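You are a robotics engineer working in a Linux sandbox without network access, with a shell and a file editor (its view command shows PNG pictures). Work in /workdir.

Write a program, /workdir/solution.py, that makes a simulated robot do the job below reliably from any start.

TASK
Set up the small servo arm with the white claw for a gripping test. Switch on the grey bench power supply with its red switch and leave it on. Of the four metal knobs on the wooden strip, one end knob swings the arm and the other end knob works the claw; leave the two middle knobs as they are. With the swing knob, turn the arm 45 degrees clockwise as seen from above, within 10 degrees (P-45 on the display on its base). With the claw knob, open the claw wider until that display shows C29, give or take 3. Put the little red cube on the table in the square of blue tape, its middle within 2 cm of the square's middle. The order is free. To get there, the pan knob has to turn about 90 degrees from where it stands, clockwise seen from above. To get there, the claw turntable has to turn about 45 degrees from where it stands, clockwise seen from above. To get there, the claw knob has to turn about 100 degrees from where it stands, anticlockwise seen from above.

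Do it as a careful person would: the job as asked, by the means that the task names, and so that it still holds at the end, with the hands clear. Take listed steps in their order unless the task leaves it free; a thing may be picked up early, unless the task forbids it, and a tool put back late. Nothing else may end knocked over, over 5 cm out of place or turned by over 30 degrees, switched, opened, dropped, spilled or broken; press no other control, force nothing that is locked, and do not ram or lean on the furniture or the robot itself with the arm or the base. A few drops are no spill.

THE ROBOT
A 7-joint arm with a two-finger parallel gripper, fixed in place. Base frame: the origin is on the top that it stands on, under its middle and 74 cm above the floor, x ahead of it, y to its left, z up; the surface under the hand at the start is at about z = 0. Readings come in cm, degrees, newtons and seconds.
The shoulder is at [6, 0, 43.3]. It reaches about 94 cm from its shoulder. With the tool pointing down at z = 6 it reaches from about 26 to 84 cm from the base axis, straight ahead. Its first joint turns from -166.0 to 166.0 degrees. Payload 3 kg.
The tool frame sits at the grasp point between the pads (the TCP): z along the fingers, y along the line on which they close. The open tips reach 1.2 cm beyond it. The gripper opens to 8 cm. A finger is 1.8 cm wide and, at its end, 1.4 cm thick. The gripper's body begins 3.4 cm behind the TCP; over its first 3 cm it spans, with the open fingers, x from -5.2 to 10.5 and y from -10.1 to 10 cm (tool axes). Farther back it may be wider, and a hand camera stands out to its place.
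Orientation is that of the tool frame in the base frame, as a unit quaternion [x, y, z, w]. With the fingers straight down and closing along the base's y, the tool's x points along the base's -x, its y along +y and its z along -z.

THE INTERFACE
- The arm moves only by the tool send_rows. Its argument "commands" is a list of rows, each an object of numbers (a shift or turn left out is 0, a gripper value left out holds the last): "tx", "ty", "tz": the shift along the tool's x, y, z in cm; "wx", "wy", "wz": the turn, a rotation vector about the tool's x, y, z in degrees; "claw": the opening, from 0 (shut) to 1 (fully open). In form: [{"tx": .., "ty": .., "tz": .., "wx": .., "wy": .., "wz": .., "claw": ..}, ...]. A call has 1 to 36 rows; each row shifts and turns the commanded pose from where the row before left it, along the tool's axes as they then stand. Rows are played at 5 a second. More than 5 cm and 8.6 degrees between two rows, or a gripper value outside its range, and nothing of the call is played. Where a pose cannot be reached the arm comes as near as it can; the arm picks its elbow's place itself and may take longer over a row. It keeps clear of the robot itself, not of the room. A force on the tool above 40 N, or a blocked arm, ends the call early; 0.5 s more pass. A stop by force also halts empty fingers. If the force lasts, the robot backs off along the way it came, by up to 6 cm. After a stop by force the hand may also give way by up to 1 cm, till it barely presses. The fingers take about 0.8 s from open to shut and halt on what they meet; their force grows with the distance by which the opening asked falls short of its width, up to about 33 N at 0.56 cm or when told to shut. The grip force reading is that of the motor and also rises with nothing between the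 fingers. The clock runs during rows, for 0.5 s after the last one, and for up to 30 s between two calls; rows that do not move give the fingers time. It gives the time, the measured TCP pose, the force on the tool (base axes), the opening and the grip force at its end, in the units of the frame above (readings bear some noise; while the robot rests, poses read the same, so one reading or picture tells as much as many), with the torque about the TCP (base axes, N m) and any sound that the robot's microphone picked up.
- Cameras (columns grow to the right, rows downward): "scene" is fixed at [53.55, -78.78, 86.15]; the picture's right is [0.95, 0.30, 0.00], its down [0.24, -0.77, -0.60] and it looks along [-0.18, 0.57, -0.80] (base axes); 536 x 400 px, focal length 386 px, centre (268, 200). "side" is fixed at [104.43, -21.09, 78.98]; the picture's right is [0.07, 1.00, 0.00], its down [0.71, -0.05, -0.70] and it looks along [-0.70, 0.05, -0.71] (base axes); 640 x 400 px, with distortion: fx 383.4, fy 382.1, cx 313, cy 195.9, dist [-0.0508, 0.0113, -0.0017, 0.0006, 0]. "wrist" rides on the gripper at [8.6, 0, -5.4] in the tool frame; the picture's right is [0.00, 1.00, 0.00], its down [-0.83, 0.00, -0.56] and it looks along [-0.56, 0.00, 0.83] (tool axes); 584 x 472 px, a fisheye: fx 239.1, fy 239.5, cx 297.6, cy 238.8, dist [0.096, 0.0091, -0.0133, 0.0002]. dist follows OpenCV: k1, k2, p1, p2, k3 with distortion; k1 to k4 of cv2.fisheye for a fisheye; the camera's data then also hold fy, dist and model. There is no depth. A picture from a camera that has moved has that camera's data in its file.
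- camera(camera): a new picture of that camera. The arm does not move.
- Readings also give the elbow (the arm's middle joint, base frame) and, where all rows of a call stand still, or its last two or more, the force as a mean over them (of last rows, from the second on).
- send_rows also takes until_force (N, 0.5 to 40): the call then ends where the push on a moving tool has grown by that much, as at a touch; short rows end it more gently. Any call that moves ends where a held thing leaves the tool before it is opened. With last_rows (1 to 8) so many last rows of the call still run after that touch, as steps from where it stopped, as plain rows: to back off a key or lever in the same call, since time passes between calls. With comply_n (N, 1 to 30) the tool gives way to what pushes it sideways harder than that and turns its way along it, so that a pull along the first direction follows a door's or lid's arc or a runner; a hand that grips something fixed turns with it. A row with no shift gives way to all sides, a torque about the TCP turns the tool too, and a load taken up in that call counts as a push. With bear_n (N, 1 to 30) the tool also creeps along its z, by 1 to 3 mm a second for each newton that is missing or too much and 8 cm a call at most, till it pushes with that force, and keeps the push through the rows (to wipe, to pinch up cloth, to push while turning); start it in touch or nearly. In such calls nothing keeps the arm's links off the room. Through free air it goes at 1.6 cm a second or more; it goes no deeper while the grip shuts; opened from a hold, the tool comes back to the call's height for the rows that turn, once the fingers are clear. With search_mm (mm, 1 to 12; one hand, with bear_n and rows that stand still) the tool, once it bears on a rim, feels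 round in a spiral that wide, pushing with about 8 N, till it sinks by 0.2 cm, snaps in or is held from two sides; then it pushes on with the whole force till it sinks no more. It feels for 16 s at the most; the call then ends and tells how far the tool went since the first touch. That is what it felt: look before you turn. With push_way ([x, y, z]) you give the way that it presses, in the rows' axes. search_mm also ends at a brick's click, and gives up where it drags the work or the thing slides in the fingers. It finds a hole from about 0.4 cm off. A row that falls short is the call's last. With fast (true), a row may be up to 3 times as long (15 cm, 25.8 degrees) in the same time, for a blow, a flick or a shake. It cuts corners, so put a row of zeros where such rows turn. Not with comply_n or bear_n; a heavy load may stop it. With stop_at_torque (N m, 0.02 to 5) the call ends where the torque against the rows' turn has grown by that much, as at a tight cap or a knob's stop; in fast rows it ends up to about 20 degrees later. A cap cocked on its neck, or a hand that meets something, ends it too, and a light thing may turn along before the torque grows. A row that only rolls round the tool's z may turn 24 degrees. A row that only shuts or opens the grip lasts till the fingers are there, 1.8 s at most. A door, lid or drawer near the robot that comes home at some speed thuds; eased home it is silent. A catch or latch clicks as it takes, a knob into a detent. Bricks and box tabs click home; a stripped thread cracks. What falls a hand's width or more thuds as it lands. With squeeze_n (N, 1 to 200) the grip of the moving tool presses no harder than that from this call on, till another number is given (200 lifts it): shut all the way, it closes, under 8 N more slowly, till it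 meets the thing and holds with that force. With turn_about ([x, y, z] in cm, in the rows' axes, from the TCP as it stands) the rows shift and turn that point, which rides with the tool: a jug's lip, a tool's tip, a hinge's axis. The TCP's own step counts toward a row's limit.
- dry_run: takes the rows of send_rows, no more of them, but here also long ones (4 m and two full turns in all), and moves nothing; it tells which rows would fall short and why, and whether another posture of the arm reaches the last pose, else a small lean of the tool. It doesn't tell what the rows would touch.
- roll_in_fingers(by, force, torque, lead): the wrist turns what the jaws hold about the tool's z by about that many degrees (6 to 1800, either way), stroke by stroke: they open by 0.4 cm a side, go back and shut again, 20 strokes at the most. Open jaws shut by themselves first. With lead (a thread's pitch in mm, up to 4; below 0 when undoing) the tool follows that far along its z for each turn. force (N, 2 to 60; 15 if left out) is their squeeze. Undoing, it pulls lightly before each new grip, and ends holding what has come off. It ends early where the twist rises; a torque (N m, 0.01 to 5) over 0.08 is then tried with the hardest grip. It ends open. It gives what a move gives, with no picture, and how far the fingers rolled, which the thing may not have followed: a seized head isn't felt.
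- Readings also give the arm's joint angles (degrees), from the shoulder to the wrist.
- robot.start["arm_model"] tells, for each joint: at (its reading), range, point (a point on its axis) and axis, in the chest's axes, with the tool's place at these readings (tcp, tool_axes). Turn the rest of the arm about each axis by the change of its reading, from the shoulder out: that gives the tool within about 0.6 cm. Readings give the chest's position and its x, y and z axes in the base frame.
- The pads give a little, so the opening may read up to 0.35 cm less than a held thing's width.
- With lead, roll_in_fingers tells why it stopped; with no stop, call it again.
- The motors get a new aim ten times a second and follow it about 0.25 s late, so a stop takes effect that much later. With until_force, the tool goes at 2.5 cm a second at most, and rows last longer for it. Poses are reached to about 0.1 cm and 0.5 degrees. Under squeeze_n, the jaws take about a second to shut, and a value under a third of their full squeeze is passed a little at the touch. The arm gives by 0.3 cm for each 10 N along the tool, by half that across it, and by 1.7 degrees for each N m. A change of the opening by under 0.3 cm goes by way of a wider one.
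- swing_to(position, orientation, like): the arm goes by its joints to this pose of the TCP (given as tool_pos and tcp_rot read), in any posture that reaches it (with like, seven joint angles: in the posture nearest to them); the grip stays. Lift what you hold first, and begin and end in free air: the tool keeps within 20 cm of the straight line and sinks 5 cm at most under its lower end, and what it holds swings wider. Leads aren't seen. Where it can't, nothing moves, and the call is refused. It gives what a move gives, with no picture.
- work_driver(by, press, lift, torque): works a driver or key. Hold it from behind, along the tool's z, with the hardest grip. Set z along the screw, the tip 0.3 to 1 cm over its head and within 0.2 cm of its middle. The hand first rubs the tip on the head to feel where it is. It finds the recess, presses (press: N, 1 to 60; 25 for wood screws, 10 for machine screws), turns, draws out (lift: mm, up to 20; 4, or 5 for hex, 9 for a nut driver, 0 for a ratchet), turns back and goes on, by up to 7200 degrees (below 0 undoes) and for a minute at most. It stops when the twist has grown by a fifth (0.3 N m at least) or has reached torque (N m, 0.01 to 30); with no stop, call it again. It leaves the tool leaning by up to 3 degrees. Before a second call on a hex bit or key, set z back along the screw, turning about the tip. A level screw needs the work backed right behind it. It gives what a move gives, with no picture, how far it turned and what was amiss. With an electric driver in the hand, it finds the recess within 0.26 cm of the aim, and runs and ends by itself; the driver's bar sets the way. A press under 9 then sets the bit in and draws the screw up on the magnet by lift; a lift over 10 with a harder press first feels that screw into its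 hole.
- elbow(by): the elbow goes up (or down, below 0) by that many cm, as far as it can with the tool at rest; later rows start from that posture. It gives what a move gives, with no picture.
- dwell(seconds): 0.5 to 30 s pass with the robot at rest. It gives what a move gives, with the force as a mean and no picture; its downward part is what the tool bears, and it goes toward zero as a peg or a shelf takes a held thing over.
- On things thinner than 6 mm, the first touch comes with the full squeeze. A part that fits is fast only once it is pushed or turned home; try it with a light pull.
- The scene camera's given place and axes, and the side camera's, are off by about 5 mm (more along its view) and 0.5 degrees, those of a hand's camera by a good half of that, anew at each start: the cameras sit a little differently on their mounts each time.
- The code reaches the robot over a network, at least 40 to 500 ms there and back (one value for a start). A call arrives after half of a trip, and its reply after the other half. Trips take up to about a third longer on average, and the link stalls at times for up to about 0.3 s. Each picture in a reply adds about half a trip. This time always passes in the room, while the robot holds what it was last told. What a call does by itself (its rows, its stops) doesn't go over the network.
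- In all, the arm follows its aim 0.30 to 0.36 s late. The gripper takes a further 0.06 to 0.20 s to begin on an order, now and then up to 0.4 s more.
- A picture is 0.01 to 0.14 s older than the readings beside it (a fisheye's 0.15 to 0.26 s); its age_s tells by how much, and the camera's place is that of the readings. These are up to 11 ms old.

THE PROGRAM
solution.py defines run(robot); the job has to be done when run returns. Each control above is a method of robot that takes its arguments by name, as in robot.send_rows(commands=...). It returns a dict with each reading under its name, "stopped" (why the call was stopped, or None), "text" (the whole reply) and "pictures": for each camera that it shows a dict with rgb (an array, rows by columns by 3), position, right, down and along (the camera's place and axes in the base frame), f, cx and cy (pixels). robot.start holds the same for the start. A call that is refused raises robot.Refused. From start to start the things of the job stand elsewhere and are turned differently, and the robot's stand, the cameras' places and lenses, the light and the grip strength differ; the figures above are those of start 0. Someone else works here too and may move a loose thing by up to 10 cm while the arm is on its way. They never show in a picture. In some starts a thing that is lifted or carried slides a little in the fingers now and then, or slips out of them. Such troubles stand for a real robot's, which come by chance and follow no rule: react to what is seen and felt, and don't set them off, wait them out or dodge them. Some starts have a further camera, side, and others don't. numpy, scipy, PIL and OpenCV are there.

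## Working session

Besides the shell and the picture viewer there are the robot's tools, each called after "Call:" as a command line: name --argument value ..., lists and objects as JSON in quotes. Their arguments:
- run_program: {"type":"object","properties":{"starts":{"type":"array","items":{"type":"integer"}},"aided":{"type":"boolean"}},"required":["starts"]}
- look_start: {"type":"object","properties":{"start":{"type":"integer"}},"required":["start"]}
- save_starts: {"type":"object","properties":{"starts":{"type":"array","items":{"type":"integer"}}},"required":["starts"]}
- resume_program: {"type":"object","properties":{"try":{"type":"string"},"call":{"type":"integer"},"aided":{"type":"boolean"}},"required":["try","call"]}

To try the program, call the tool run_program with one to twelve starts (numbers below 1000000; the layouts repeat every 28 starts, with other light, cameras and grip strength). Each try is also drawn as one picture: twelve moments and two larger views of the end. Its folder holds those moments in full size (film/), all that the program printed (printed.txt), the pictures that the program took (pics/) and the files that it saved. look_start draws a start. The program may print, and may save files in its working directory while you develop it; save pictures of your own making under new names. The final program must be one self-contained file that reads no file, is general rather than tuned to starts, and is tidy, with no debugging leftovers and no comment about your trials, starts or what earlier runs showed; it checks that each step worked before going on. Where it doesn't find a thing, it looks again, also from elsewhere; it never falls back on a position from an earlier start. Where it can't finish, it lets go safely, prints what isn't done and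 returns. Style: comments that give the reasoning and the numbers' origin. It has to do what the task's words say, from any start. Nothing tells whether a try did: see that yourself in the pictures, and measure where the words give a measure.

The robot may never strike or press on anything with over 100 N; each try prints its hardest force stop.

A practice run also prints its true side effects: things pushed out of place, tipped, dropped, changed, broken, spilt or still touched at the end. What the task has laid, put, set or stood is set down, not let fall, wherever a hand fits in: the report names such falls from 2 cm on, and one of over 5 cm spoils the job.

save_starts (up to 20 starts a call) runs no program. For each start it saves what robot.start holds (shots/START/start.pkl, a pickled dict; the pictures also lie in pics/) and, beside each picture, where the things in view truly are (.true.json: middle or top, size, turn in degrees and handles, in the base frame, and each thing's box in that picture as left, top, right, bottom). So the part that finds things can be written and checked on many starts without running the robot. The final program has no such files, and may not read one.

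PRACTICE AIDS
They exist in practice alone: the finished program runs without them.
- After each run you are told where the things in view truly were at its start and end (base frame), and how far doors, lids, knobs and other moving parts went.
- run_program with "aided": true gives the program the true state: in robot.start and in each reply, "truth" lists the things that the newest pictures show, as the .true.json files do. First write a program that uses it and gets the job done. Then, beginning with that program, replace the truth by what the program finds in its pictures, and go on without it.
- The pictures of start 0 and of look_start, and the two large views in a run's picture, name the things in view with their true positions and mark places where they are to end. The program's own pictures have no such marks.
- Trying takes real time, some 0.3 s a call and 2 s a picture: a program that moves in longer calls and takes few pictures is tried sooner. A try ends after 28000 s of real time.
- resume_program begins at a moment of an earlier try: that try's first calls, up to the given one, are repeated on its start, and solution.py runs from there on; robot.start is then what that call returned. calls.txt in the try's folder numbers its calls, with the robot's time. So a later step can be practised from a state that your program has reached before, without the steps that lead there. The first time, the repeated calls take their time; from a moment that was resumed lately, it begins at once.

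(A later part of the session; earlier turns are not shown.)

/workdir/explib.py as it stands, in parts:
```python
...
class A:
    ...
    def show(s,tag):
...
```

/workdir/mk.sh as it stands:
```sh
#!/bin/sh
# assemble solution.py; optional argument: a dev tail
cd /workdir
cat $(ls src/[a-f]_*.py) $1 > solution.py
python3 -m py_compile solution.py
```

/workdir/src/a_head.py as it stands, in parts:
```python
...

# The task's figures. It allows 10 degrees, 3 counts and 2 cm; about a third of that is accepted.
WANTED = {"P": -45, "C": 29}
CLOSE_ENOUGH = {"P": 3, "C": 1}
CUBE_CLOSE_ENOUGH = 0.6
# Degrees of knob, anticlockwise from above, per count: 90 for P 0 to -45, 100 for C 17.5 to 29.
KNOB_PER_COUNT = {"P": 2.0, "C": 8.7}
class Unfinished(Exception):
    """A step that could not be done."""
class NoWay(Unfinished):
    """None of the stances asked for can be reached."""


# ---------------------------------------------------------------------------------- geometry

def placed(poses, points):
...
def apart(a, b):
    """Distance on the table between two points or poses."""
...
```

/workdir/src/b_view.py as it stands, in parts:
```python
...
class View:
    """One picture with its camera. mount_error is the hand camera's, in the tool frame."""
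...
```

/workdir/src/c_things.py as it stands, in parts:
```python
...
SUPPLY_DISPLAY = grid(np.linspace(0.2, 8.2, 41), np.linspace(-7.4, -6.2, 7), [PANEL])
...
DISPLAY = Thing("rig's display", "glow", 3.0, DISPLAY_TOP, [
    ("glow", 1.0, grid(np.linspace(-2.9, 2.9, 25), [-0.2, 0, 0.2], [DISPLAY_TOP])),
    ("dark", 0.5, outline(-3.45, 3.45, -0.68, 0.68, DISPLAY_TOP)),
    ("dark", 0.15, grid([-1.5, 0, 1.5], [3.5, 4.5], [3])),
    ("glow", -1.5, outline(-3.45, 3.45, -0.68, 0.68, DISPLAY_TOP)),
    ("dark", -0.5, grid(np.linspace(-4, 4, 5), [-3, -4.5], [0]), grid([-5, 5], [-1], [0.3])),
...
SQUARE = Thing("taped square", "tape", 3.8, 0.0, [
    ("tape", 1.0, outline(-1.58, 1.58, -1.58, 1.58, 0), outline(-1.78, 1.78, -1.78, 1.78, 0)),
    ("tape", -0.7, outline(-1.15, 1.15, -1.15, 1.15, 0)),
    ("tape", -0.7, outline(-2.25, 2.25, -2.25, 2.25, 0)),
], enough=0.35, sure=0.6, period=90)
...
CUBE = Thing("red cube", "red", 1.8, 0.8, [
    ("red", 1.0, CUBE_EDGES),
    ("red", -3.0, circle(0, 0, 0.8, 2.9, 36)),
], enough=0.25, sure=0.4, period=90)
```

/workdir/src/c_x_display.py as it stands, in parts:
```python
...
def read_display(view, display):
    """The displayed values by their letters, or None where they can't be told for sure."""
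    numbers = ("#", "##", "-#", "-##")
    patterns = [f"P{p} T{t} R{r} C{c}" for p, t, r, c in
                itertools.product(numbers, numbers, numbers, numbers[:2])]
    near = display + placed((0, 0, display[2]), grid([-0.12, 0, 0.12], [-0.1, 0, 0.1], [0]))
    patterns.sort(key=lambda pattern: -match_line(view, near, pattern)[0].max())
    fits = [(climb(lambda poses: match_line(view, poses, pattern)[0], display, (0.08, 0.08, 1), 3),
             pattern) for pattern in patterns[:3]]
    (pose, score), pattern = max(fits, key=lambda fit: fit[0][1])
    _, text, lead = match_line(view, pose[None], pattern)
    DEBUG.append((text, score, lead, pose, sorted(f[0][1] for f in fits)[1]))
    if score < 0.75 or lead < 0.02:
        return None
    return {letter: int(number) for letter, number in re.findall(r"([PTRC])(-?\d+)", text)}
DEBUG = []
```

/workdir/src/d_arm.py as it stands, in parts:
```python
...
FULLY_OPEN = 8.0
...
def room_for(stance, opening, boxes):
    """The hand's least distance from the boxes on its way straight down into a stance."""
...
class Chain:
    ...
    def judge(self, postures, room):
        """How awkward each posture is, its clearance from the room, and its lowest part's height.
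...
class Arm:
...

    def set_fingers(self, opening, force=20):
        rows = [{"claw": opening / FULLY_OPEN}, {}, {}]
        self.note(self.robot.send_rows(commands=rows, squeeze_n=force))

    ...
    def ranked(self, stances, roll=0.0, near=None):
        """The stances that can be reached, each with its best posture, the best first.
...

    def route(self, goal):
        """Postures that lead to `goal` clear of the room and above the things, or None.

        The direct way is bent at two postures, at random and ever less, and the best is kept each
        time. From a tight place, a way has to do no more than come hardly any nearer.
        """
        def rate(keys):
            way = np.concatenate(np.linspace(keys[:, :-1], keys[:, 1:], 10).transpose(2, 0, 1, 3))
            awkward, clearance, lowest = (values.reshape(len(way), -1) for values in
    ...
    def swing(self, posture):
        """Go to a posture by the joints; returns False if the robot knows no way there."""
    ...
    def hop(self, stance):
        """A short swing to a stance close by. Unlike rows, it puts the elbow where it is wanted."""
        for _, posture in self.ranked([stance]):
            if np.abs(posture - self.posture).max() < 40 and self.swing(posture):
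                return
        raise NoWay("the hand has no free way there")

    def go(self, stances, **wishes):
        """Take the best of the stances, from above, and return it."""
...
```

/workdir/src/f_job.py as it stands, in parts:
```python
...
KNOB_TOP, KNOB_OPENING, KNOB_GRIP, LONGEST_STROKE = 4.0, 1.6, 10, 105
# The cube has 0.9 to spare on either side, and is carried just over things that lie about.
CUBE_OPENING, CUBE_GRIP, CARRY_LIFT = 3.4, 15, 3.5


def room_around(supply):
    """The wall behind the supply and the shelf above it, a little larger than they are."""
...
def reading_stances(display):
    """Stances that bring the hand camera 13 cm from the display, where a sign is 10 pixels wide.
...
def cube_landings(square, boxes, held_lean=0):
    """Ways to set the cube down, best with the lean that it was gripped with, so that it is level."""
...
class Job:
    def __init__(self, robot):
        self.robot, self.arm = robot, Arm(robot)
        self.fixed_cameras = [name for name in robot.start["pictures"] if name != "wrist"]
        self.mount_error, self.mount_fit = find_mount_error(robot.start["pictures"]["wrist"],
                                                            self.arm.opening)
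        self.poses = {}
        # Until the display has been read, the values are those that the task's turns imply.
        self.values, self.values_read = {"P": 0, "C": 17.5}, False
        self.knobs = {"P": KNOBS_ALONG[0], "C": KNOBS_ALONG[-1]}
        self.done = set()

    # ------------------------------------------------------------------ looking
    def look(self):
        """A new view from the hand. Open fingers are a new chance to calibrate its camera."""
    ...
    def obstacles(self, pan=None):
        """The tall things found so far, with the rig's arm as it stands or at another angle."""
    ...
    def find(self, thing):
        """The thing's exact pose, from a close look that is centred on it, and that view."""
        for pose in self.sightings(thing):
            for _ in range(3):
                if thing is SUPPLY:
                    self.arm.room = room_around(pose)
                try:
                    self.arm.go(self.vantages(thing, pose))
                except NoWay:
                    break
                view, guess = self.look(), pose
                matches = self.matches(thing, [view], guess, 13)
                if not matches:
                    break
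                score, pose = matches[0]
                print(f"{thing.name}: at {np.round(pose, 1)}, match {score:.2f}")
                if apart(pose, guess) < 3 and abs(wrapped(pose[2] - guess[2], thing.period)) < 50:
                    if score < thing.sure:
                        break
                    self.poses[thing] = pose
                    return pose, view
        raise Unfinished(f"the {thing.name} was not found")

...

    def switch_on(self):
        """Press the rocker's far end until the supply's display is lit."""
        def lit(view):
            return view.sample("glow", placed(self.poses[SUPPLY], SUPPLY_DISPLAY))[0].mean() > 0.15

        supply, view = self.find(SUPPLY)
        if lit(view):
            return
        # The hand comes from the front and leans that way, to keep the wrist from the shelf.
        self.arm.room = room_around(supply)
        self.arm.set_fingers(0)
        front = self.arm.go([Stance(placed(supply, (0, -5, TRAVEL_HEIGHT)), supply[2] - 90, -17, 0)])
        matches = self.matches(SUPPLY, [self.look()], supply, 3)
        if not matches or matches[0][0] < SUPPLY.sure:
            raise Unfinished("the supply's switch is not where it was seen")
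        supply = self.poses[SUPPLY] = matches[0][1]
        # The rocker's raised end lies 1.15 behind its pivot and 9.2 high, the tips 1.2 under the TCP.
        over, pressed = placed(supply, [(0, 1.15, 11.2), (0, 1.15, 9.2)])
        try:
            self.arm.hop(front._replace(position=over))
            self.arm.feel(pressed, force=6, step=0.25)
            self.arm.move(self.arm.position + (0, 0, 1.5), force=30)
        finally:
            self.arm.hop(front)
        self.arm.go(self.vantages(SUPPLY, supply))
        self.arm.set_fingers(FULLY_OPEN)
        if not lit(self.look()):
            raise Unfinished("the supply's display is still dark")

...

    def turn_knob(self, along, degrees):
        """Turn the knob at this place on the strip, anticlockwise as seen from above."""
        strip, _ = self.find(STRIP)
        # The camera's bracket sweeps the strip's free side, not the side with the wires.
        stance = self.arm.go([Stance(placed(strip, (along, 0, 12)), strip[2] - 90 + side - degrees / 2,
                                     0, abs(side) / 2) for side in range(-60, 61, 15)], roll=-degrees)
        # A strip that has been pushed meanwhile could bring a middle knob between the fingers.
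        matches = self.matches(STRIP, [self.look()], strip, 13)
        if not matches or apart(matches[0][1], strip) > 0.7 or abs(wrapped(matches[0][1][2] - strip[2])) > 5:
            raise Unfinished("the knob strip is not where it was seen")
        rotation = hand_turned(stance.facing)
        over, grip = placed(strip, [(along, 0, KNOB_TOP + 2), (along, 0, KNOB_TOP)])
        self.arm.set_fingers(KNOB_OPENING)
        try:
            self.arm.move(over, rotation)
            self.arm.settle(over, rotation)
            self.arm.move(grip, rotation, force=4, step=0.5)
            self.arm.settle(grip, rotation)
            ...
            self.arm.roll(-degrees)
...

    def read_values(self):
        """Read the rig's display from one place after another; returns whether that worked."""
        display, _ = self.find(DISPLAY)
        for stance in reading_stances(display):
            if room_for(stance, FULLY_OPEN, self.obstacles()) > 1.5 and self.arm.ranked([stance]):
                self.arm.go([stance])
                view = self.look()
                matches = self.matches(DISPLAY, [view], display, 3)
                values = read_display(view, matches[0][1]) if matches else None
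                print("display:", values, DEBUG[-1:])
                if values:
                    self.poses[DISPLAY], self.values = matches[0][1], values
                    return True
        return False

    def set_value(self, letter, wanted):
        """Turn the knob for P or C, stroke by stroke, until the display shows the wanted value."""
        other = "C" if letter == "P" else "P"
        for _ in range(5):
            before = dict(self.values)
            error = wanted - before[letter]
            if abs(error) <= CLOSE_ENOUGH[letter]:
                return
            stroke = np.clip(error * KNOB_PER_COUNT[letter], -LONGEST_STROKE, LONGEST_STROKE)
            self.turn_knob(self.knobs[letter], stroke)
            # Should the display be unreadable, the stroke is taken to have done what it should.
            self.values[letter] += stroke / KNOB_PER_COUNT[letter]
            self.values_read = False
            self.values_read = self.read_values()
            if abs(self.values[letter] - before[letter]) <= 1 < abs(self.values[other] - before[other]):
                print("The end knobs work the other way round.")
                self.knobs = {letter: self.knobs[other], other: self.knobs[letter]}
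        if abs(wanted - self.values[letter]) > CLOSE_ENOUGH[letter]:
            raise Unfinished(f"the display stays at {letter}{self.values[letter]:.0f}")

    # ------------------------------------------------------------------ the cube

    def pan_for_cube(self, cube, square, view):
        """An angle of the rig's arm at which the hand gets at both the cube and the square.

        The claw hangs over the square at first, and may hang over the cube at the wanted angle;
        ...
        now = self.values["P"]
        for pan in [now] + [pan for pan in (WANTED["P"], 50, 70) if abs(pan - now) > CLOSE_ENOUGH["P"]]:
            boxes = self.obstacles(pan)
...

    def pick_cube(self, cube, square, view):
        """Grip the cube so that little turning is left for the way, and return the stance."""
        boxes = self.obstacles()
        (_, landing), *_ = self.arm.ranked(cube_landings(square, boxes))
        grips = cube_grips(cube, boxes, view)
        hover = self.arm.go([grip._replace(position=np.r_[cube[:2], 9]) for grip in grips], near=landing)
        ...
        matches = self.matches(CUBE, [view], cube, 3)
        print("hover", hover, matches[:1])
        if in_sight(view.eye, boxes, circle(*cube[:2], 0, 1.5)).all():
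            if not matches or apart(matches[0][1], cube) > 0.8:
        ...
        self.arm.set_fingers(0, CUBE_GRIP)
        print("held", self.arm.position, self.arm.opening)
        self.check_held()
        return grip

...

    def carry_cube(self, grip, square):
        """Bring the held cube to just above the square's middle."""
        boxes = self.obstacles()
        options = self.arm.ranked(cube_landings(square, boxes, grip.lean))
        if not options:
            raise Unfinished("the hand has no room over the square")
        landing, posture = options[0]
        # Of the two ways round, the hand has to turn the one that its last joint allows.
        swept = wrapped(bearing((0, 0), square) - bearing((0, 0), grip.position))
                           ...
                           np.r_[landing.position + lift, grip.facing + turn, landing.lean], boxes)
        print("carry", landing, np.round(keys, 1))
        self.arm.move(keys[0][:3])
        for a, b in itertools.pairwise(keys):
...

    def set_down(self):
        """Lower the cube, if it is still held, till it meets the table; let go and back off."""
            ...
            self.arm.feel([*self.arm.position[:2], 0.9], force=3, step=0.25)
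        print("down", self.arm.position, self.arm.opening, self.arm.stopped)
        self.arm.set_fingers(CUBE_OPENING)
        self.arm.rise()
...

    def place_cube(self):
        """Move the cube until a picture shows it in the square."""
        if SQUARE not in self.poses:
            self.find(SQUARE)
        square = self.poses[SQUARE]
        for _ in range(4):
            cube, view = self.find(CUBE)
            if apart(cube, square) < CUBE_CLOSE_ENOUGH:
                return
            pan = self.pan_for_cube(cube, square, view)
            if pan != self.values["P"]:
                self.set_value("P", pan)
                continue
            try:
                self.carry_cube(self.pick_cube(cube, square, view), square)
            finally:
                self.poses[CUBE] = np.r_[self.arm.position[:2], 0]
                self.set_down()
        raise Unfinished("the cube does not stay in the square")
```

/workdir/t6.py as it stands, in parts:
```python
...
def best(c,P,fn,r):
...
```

```bash
cd /workdir && sed -n 44,66p runs/008_start11/printed.txt | cut -c1-200; echo ...; sed -n 110,200p runs/008_start11/printed.txt | cut -c1-200; python3 - <<'E'
import cv2,numpy as np
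ims=[]
for n in ('061','188','220','286','318'):
    im=cv2.imread(f'runs/008_start11/pics/{n}_wrist.png')
    ims.append(cv2.resize(im[150:330,200:400],None,fx=2,fy=2,interpolation=cv2.INTER_CUBIC))
cv2.imwrite('v/a.png',np.vstack([np.hstack(ims[:3]),np.hstack(ims[3:]+[ims[0]*0])]))
E
```

```text
   swing True [-29.  20. -43. 150.  45.  20. 103.] dq 0.6 [ 12.36 -40.43  15.97]
     feel [0.06 0.15 0.06] [-36.  26. -35. 148.  54.  18.  96.] [11.46] 
knob strip: at [ 11.9 -39.5  40. ], match 1.00
     feel [ 0.02 -0.07 -0.06] [-29.  20. -43. 150.  45.  20. 103.] [11.46] 
   swing True [ -7.  23. -56. 154.  58.  22. 107.] dq 0.4 [ 15.6  -36.42  15.99]
     feel [ 0.05 -0.06 -0.03] [-18.  30. -43. 150.  72.  21.  97.] [11.46] 
     feel [0.01 0.26 0.  ] [-26.  41. -33. 143.  89.  21.  84.] [11.46] 
     feel [ 0.08 -0.04 -0.01] [-26.  41. -33. 143.  87.  21.  86.] [11.46] 
     feel [-0.02 -0.04 -0.01] [-26.  41. -33. 143.  88.  21.  84.] [11.46] 
     feel [-0.02 -0.06  0.09] [-28.  45. -30. 140.  93.  21.  80.] [11.46] 
     feel [ 0.09 -0.08 -0.01] [-27.  45. -31. 140.  91.  21.  82.] [11.46] 
     feel [-0.11  0.03  0.  ] [-28.  45. -30. 140.  92.  21.  81.] [11.46] 
     feel [-0.01  0.04 -0.02] [-28.  45. -30. 140.  92.  21.  81.] [11.46] 
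     feel [ 0.03 -0.17  0.08] [ -8.  23. -55. 154.  57.  22.  91.] [11.46] 
   swing True [-35.  36. -26. 114.  51.  60.  30.] dq 0.2 [ 39.33 -43.61  16.01]
rig's display: at [ 46.5 -34.7   0. ], match 1.48
   swing True [-43.  34. -17. 114.  46.  56.  33.] dq 0.3 [ 39.46 -43.54  15.96]
     feel [-0.    0.06  0.19] [-46.  50. -12. 107.  52.  50.  26.] [11.46] 
display: {'P': 0, 'T': 0, 'R': 0, 'C': 29} [('P0T0R0C29', 0.9526887527979228, np.float64(0.09337202430055236), array([ 46.45, -34.76, 360.  ]), 0.8271244828118217)]
     feel [-0.09  0.04 -0.03] [-43.  34. -17. 115.  46.  56.  33.] [11.46] 
   swing True [-37.  28. -27. 127.  46.  45.  53.] dq 0.2 [ 31.03 -43.97  16.35]
   swing True [-31.  24. -37. 139.  47.  32.  75.] dq 0.4 [ 21.41 -43.77  16.41]
   swing True [-25.  22. -46. 150.  48.  21. 100.] dq 1.8 [ 12.56 -40.34  15.96]
...
   swing True [-26.  21. -45. 150.  47.  21. 101.] dq 0.5 [ 12.57 -40.43  16.01]
     feel [ 0.09  0.08 -0.05] [-33.  27. -37. 148.  57.  18.  94.] [11.46] 
knob strip: at [ 11.9 -39.7  40. ], match 0.99
     feel [-0.04 -0.09 -0.09] [-26.  22. -45. 150.  48.  21. 100.] [11.46] 
   swing True [-28.  26. -50. 146.  52.  25. 102.] dq 0.1 [  8.19 -42.72  15.97]
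     feel [-0.07  0.03 -0.02] [-36.  33. -40. 143.  62.  23.  94.] [11.46] 
     feel [ 0.08 -0.08  0.05] [-44.  42. -30. 136.  75.  20.  85.] [11.46] 
     feel [-0.01 -0.07 -0.05] [-44.  42. -30. 136.  75.  20.  85.] [11.46] 
     feel [0.02 0.02 0.03] [-44.  42. -30. 136.  75.  21.  84.] [11.46] 
     feel [0.03 0.04 0.06] [-46.  45. -27. 134.  79.  19.  81.] [11.46] 
     feel [-0.06  0.02 -0.01] [-46.  45. -28. 134.  78.  20.  82.] [11.46] 
     feel [ 0.18 -0.14  0.09] [-35.  23. -43. 147.  45.  22.  25.] [11.46] 
   swing True [-47.  33. -13. 115.  44.  55.  34.] dq 0.8 [ 39.24 -43.47  15.94]
rig's display: at [ 46.5 -34.7  -0.8], match 1.49
   swing True [-44.  34. -15. 115.  45.  56.  33.] dq 0.2 [ 39.35 -43.51  15.95]
     feel [ 0.05 -0.06 -0.04] [-47.  50. -11. 107.  52.  49.  26.] [11.46] 
display: {'P': 51, 'T': 0, 'R': 0, 'C': 29} [('P51T0R0C29', 0.9493158779441927, np.float64(0.10625182787413745), array([ 46.42, -34.77,   0.  ]), 0.8393384361877356)]
     feel [-0.02  0.15 -0.15] [-44.  34. -16. 115.  45.  56.  33.] [11.46] 
   swing True [-28.  40.  -6. 103.   7.  38.  22.] dq 0.2 [ 60.34 -36.18  15.99]
red cube: at [ 60.4 -36.2  28.8], match 0.69
   swing True [ -29.   40.   -5.  103.    6.   38. -156.] dq 2.1 [ 60.36 -36.25  16.02]
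     feel [ 0.15 -0.02  0.12] [ -31.   49.   -2.   99.    3.   32. -154.] [11.46] 
hover Stance(position=array([ 60.35, -36.24,   9.  ]), facing=np.float64(298.75), lean=0, dislike=np.float64(0.0)) [(0.9405446900328609, array([ 60.12, -35.8 ,  27.62]))]
     feel [-0.06 -0.03 -0.2 ] [ -31.   56.   -3.   96.    5.   28. -155.] [11.46] 
     feel [-0.08 -0.   -0.09] [ -31.   56.   -3.   96.    5.   28. -155.] [11.46] 
     feel [0.12 0.09 0.03] [ -31.   56.   -3.   96.    5.   28. -155.] [11.46] 
     feel [ 0.01 -0.1   0.03] [ -31.   56.   -3.   96.    5.   28. -155.] [11.46] 
     feel [-0.11  0.07  0.  ] [ -31.   56.   -3.   96.    5.   28. -155.] [11.46] 
     feel [-0.08 -0.04  0.15] [ -31.   59.   -2.   94.    4.   27. -155.] [11.46] 
held [ 60.03 -35.84   1.53] 1.57
carry Stance(position=array([ 61.85, -30.57,   1.4 ]), facing=np.float64(314.5), lean=0, dislike=np.float64(13.949387737435224)) [[ 60.1 -35.8   4.9 298.8   0. ]
 [ 61.  -33.2   4.9 306.6   0. ]
 [ 61.  -33.2   4.9 306.6   0. ]
 [ 61.9 -30.6   4.9 314.5   0. ]]
     feel [ 0.04 -0.04 -0.12] [ -31.   54.   -2.   97.    4.   29. -154.] [11.46] 
     feel [-0.03  0.22  0.02] [ -30.   53.   -1.  100.    1.   28. -158.] [11.46] 
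     feel [0.12 0.   0.15] [ -30.   52.    1.  100.   -1.   28. -163.] [11.46] 
     feel [ 0.02 -0.21  0.  ] [ -29.   56.   -0.   98.   -0.   26. -163.] [10.95] 
     feel [ 0.02  0.1  -0.01] [ -28.   56.   -0.   98.   -0.   26. -163.] [10.84] 
     feel [-0.07 -0.06 -0.02] [ -29.   56.   -0.   98.   -0.   26. -163.] [10.93] 
     feel [-0.08  0.    0.06] [ -29.   56.    0.   98.    0.   26. -163.] [11.08] 
     feel [ 0.03 -0.02  0.05] [ -29.   56.    0.   98.   -0.   26. -163.] [10.91] 
     feel [0.05 0.07 0.64] [ -29.   57.    0.   97.   -0.   25. -163.] [10.6] stopped in row 6: the force on the tool changed by as much as was asked; the commanded pose now lies on the row's line, as
down [ 61.91 -30.55   1.54] 1.57 stopped in row 6: the force on the tool changed by as much as was asked; the commanded pose now lies on the row's line, as far along as the tool got
     feel [-0.09 -0.02  0.04] [ -30.   38.    1.  107.   -2.   35. -162.] [11.46] 
   swing True [ -30.   38.    2.  107.   -2.   35. -148.] dq 0.2 [ 61.91 -30.59  15.98]
red cube: at [ 62.  -30.6  40.9], match 0.84
   swing True [ -73.   27.   15.  129.  -15.   26. -169.] dq 0.3 [ 35.73 -44.25  15.85]
   swing True [-115.   16.   28.  152.  -29.   16. -190.] dq 0.8 [ 12.45 -40.41  15.99]
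     feel [-0.01  0.05  0.03] [-108.   21.   20.  150.  -36.   12. -184.] [11.46] 
knob strip: at [ 11.9 -39.6  39.5], match 0.98
     feel [0.05 0.12 0.05] [-114.   16.   28.  152.  -28.   16. -191.] [11.46] 
   swing True [-119.   17.   27.  149.  -27.   17. -189.] dq 2.0 [  8.14 -42.62  15.99]
     feel [ 0.02  0.15 -0.04] [-110.   24.   16.  147.  -35.   11. -183.] [11.46] 
     feel [ 0.08 -0.09  0.09] [-101.   35.    6.  141.  -41.    5. -177.] [11.46] 
     feel [-0.02 -0.03 -0.06] [-100.   35.    5.  141.  -41.    4. -176.] [11.46] 
     feel [ 0.05  0.03 -0.02] [ -98.   39.    3.  139.  -42.    3. -176.] [11.46] 
     feel [-0.03  0.03 -0.12] [ -86.   15.   -1.  150.    1.   15. -105.] [11.46] 
   swing True [-80.  20.   1. 138.  11.  25. -63.] dq 1.7 [ 15.71 -47.6   17.  ]
   swing True [-75.  24.   4. 129.  21.  35. -21.] dq 2.1 [ 24.27 -48.13  17.08]
   swing True [-66.  33.   7. 116.  31.  49.  41.] dq 1.6 [ 39.47 -43.55  16.01]
rig's display: at [ 46.5 -34.7  -0.8], match 1.47
   swing True [-66.  32.   8. 116.  31.  49.  42.] dq 1.8 [ 39.36 -43.48  16.01]
     feel [ 0.06 -0.13 -0.02] [-65.  49.   7. 109.  34.  40.  36.] [11.46] 
display: {'P': 9, 'T': 0, 'R': 0, 'C': 29} [('P9T0R0C29', 0.9535120310300633, np.float64(0.1091191288809622), array([ 46.42, -34.77, 360.25]), 0.8292926635106498)]
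     feel [ 0.04 -0.02 -0.12] [-64.  33.   5. 116.  33.  49.  41.] [11.46] 
   swing True [-57.  22.  -7. 128.  27.  37.  74.] dq 1.0 [ 31.05 -45.71  18.52]
   swing True [-54.  22. -13. 137.  27.  30.  83.] dq 0.4 [ 24.37 -43.82  15.71]
   swing True [-50.  15. -25. 153.  26.  15. 101.] dq 0.8 [ 12.56 -40.35  16.04]
     feel [-0.08 -0.    0.  ] [-55.  21. -18. 150.  34.  12.  94.] [11.46] 
knob strip: at [ 11.9 -39.7  39.8], match 0.89
     feel [ 0.05  0.01 -0.16] [-49.  16. -26. 152.  27.  15. 100.] [11.46] 
   swing True [-34.  23. -44. 147.  46.  22.  -2.] dq 0.7 [  8.24 -42.76  15.96]
     feel [-0.11  0.05  0.  ] [-43.  30. -34. 144.  56.  19. -10.] [11.46] 
     feel [ 0.08 -0.02  0.  ] [-53.  39. -22. 137.  68.  15. -20.] [11.46] 
     feel [-0.01 -0.03  0.11] [-52.  39. -23. 137.  68.  15. -20.] [11.46] 
     feel [ 0.02  0.08 -0.02] [-53.  39. -22. 137.  68.  15. -20.] [11.46] 
     feel [ 0.03 -0.12 -0.02] [-53.  39. -23. 137.  67.  16. -19.] [11.46] 
     feel [-0.   -0.    0.08] [-53.  39. -22. 137.  68.  15. -20.] [11.46] 
     feel [-0.    0.02 -0.07] [-56.  42. -19. 135.  72.  13. -24.] [11.46] 
     feel [-0.    0.02 -0.08] [-55.  43. -20. 135.  71.  14. -22.] [11.46] 
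     feel [-0.    0.04  0.04] [-56.  42. -19. 135.  72.  14. -24.] [11.46] 
     feel [-0.27 -0.08 -0.21] [-28.  28. -51. 145.  55.  26.  97.] [11.46] 
   swing True [-34.  30. -39. 132.  51.  37.  63.] dq 0.5 [ 18.62 -47.39  15.26]
   swing True [-38.  32. -33. 124.  46.  46.  56.] dq 1.0 [ 25.17 -48.56  16.1 ]
   swing True [-44.  34. -16. 115.  46.  56.  33.] dq 0.7 [ 39.23 -43.46  16.  ]
rig's display: at [ 46.3 -34.8  -0.8], match 1.37
   swing True [-44.  34. -16. 115.  45.  56.  33.] dq 1.3 [ 39.21 -43.48  15.96]
     feel [-0.02 -0.    0.07] [-47.  50. -12. 107.  53.  50.  25.] [11.46] 
display: {'P': -42, 'T': 0, 'R': 0, 'C': 29} [('P-42T0R0C29', 0.9036519670335394, np.float64(0.07917107043975558), array([ 46.44, -34.75,   0.  ]), 0.8101566714149612)]
```

View /workdir/v/a.png

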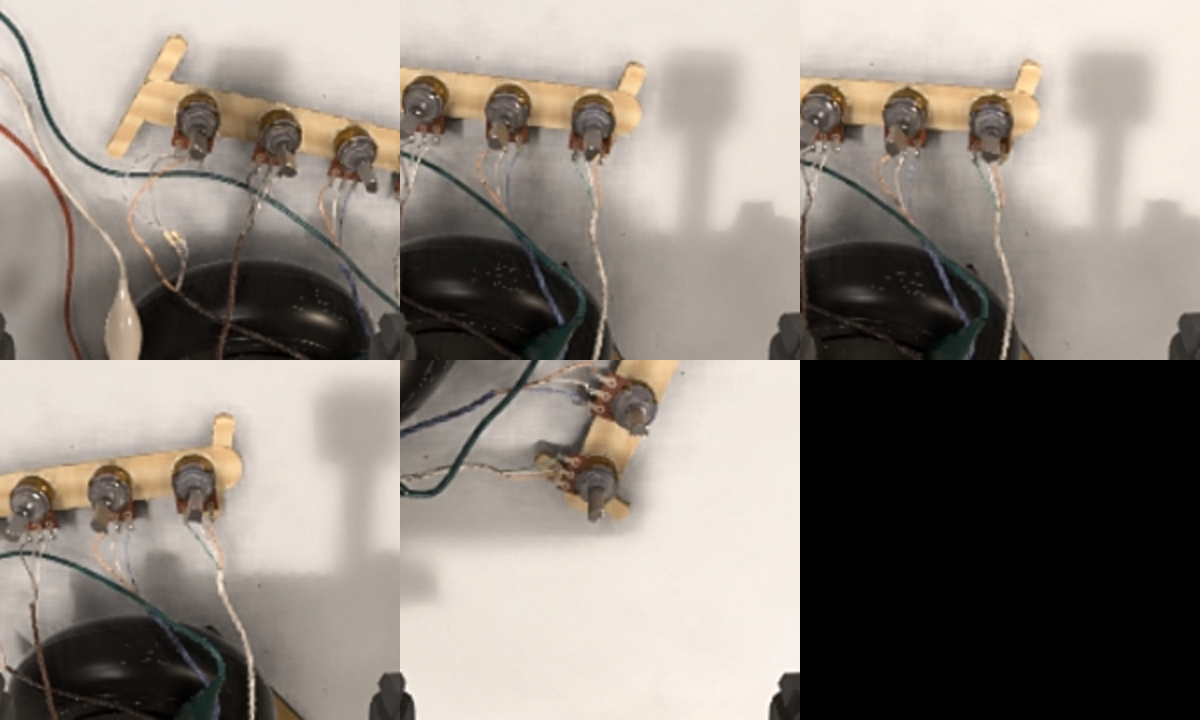

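View /workdir/runs/008_start11/pics/343_wrist.png

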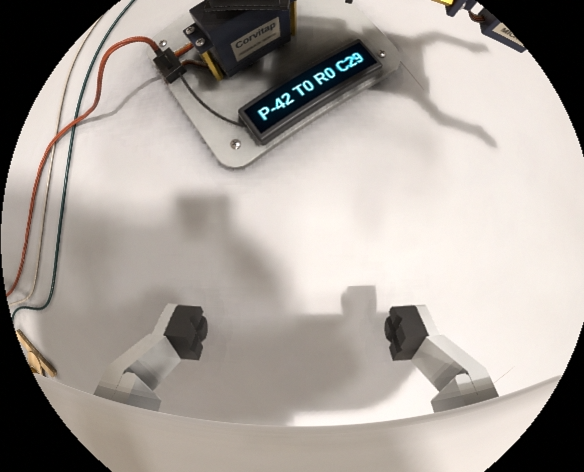

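```bash
cd /workdir && cp -r src src_bak1 && python3 - <<'E'
import re
def sub(path, old, new):
    s=open(path).read()
    assert s.count(old)==1,(path,old,s.count(old))
    open(path,'w').write(s.replace(old,new))
d='src/c_x_display.py'
sub(d,"    DEBUG.append((text, score, lead, pose, sorted(f[0][1] for f in fits)[1]))\n","")
sub(d,"DEBUG = []\n","")
a='src/a_head.py'
sub(a,'''# The task's figures. It allows 10 degrees, 3 counts and 2 cm; about a third of that is accepted.
WANTED = {"P": -45, "C": 29}
CLOSE_ENOUGH = {"P": 3, "C": 1}
CUBE_CLOSE_ENOUGH = 0.6
''','''# The task's figures. It allows 10 degrees, 3 counts and 2 cm; half of that at most is accepted.
WANTED = {"P": -45, "C": 29}
CLOSE_ENOUGH = {"P": 3, "C": 1}
CUBE_CLOSE_ENOUGH = 1.0
''')
m='src/d_arm.py'
sub(m,'''    def route(self, goal):''','''    def best(self, stances):
        """The best of the stances, with its posture."""
        options = self.ranked(stances)
        if not options:
            raise NoWay()
        return options[0]

    def route(self, goal):''')
sub(m,'''        for _, posture in self.ranked([stance]):
            if np.abs(posture - self.posture).max() < 40 and self.swing(posture):
                return
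        raise NoWay("the hand has no free way there")
''','''        _, posture = self.best([stance])
        if np.abs(posture - self.posture).max() > 40 or not self.swing(posture):
            raise NoWay()
''')
sub(m,'''        raise NoWay("the hand has no free way there")
''','''        raise NoWay()
''')
sub(a,'''    """None of the stances asked for can be reached."""
''','''    """None of the stances asked for can be reached."""

    def __init__(self):
        super().__init__("the hand has no free way there")
''')
f='src/f_job.py'
sub(f,'''        self.done = set()
''','''        self.first_values, self.acted = None, False
''')
sub(f,'''                print(f"{thing.name}: at {np.round(pose, 1)}, match {score:.2f}")
''','')
sub(f,'''        self.arm.set_fingers(KNOB_OPENING)
        try:''','''        self.acted = True
        self.arm.set_fingers(KNOB_OPENING)
        try:''')
s=open(f).read()
i=s.index("    def read_values(self):"); j=s.index("    # ------------------------------------------------------------------ the cube")
s=s[:i]+'''    def read_values(self):
        """Read the rig's display, from one place after another until its text is certain."""
        display, _ = self.find(DISPLAY)
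        for stance in reading_stances(display):
            if room_for(stance, FULLY_OPEN, self.obstacles()) < 1.5:
                continue
            try:
                self.arm.go([stance])
            except NoWay:
                continue
            view = self.look()
            matches = self.matches(DISPLAY, [view], display, 3)
            values = read_display(view, matches[0][1]) if matches else None
            if values:
                self.poses[DISPLAY], self.values, self.values_read = matches[0][1], values, True
                self.first_values = self.first_values or dict(values)
                return

    def set_value(self, letter, wanted):
        """Turn the knob for P or C, stroke by stroke, until the display shows the wanted value."""
        other = "C" if letter == "P" else "P"
        if not self.values_read:
            self.read_values()
        for _ in range(5):
            before = dict(self.values)
            error = wanted - before[letter]
            if abs(error) <= CLOSE_ENOUGH[letter]:
                return
            stroke = np.clip(error * KNOB_PER_COUNT[letter], -LONGEST_STROKE, LONGEST_STROKE)
            self.values_read = False
            self.turn_knob(self.knobs[letter], stroke)
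            # Should the text be unreadable, the stroke is taken to have done what it should.
            self.values[letter] += stroke / KNOB_PER_COUNT[letter]
            self.read_values()
            change = {key: abs(self.values[key] - before[key]) for key in (letter, other)}
            if change[letter] <= 1 < change[other]:
                self.knobs = {letter: self.knobs[other], other: self.knobs[letter]}
        if abs(wanted - self.values[letter]) > CLOSE_ENOUGH[letter]:
            raise Unfinished(f"the display stays at {letter}{self.values[letter]:.0f}")

'''+s[j:]
open(f,'w').write(s)
sub(f,'''        (_, landing), *_ = self.arm.ranked(cube_landings(square, boxes))
''','''        _, landing = self.arm.best(cube_landings(square, boxes))
''')
sub(f,'''        print("hover", hover, matches[:1])
''','')
sub(f,'''        print("held", self.arm.position, self.arm.opening)
''','')
sub(f,'''        options = self.arm.ranked(cube_landings(square, boxes, grip.lean))
        if not options:
            raise Unfinished("the hand has no room over the square")
        landing, posture = options[0]
''','''        landing, posture = self.arm.best(cube_landings(square, boxes, grip.lean))
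''')
sub(f,'''        print("carry", landing, np.round(keys, 1))
''','')
sub(f,'''        print("down", self.arm.position, self.arm.opening, self.arm.stopped)
''','')
sub(f,"(WANTED[\"P\"], 50, 70)","(WANTED[\"P\"], *PANS_ASIDE)")
sub(f,'''CUBE_OPENING, CUBE_GRIP, CARRY_LIFT = 3.4, 15, 3.5
''','''CUBE_OPENING, CUBE_GRIP, CARRY_LIFT = 3.4, 15, 3.5
# Where the rig's arm can wait if it is in the way at the wanted angle: on the other side.
PANS_ASIDE = (50, 70)
''')
s=open(f).read()
i=s.index("    def place_cube(self):")
s=s[:i]+'''    def place_cube(self):
        """Move the cube until a picture shows it in the square."""
        square = self.poses[SQUARE] if SQUARE in self.poses else self.find(SQUARE)[0]
        for _ in range(4):
            try:
                cube, view = self.find(CUBE)
            except Unfinished:
                # The rig's arm may hide it, so that goes to the other side for the next try.
                self.set_value("P", PANS_ASIDE[0] if self.values["P"] < 0 else WANTED["P"])
                raise
            if apart(cube, square) < CUBE_CLOSE_ENOUGH:
                return
            pan = self.pan_for_cube(cube, square, view)
            if pan != self.values["P"]:
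                self.set_value("P", pan)
                continue
            self.acted = True
            try:
                self.carry_cube(self.pick_cube(cube, square, view), square)
            finally:
                self.poses[CUBE] = np.r_[self.arm.position[:2], 0]
                self.set_down()
        raise Unfinished("the cube does not stay in the square")

    # ------------------------------------------------------------------ the whole

    def attempt(self, step):
        """Do a step, again if a thing was moved or slipped. Returns its trouble, if that lasts."""
        for _ in range(4):
            try:
                step()
                return None
            except (Unfinished, self.robot.Refused) as trouble:
                reason = str(trouble)
                print(f"Setback: {reason}.")
        return reason

    def work(self):
        """Do the job, and return what is amiss at the end."""
        steps = {"opening the claw": lambda: self.set_value("C", WANTED["C"]),
                 "swinging the arm": lambda: self.set_value("P", WANTED["P"]),
                 "putting the cube into the square": self.place_cube}
        trouble = self.attempt(self.switch_on)
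        if trouble:
            return [f"switching on the supply ({trouble}), and so also", *steps]
        # Every step looks before it acts, so the last round is a check that all of it still holds.
        for _ in range(3):
            self.acted = self.values_read = False
            troubles = {name: self.attempt(step) for name, step in steps.items()}
            if not self.acted:
                break
        amiss = [f"{name} ({trouble})" for name, trouble in troubles.items() if trouble]
        if self.acted or not self.values_read:
            amiss.append("checking the display at the end")
        elif any(abs(self.values[letter] - self.first_values[letter]) > 1 for letter in "TR"):
            amiss.append("leaving the middle knobs as they were")
        return amiss


def run(robot):
    job = Job(robot)
    amiss = job.work()
    job.attempt(job.arm.rise)
    if amiss:
        print("Not done:", "; ".join(amiss))
    else:
        print("Done: the supply is on, the display shows P{P} and C{C}, and the cube is in the square."
              .format(**job.values))
'''
open(f,'w').write(s)
E
cat > dev3.py <<'E'


import time as _time
np.set_printoptions(suppress=True, precision=2)
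_LOG = open("trace.txt", "w")
def _p(*a):
    print(*a, file=_LOG, flush=True)
def _wrap(cls, name, show):
    f = getattr(cls, name)
    def g(self, *a, **k):
        try:
            r = f(self, *a, **k)
        except Exception as e:
            _p("!!", name, repr(e)); raise
        _p(show(self, r, *a, **k)); return r
    setattr(cls, name, g)
_wrap(Arm, "swing", lambda s, r, q: f"      swing {r} {q.round()} dq {np.abs(q - s.posture).max():.1f} {s.position}")
_wrap(Arm, "feel", lambda s, r, p, *a, **k: f"        feel {s.position} err {s.position - p} {s.posture.round()} {s.chain.judge(s.posture[None], s.room)[1]} {s.stopped or ''}")
_wrap(Arm, "set_fingers", lambda s, r, *a: f"        fingers {a} -> {s.opening}")
_wrap(Arm, "roll", lambda s, r, d: f"    roll {d:.0f} {s.opening} {s.position} {s.posture.round()} {s.stopped or ''}")
_wrap(Arm, "go", lambda s, r, *a, **k: f"    go {r.position} {r.facing:.0f} {r.lean} {r.dislike:.0f}")
_wrap(Job, "matches", lambda s, r, t, v, *a: f"  matches {t.name} {len(v)} " + " ".join(f"{m[0]:.2f}{m[1]}" for m in r[:3]))
_wrap(Job, "read_values", lambda s, r: f"values {s.values} {s.values_read}")
_wrap(Job, "switch_on", lambda s, r: f"on; mount {s.mount_error} {s.mount_fit:.2f}")
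_wrap(Job, "turn_knob", lambda s, r, a, d: f"knob {a} {d:.0f}")
_wrap(Job, "pick_cube", lambda s, r, *a: f"picked {r} {s.arm.opening}")
_wrap(Job, "carry_cube", lambda s, r, *a: f"carried {s.arm.position} {s.arm.opening}")
_wrap(Job, "pan_for_cube", lambda s, r, *a: f"pan {r}")
_ml = match_line
def match_line(view, poses, pattern):
    r = _ml(view, poses, pattern)
    if len(poses) == 1: _p(f"  text {r[1]} {r[0][0]:.2f} lead {r[2]:.2f}")
    return r
_cr = carry_route
def carry_route(*a):
    r = _cr(*a); _p("  route", np.round(r, 1).tolist()); return r
_sa = View.sample
def _sample(self, name, points):
    r = _sa(self, name, points)
    if name == "glow" and np.shape(points) == SUPPLY_DISPLAY.shape: _p(f"  lit {r[0].mean():.2f}")
    return r
View.sample = _sample
E
./mk.sh dev3.py
```

```text
(no output)
```

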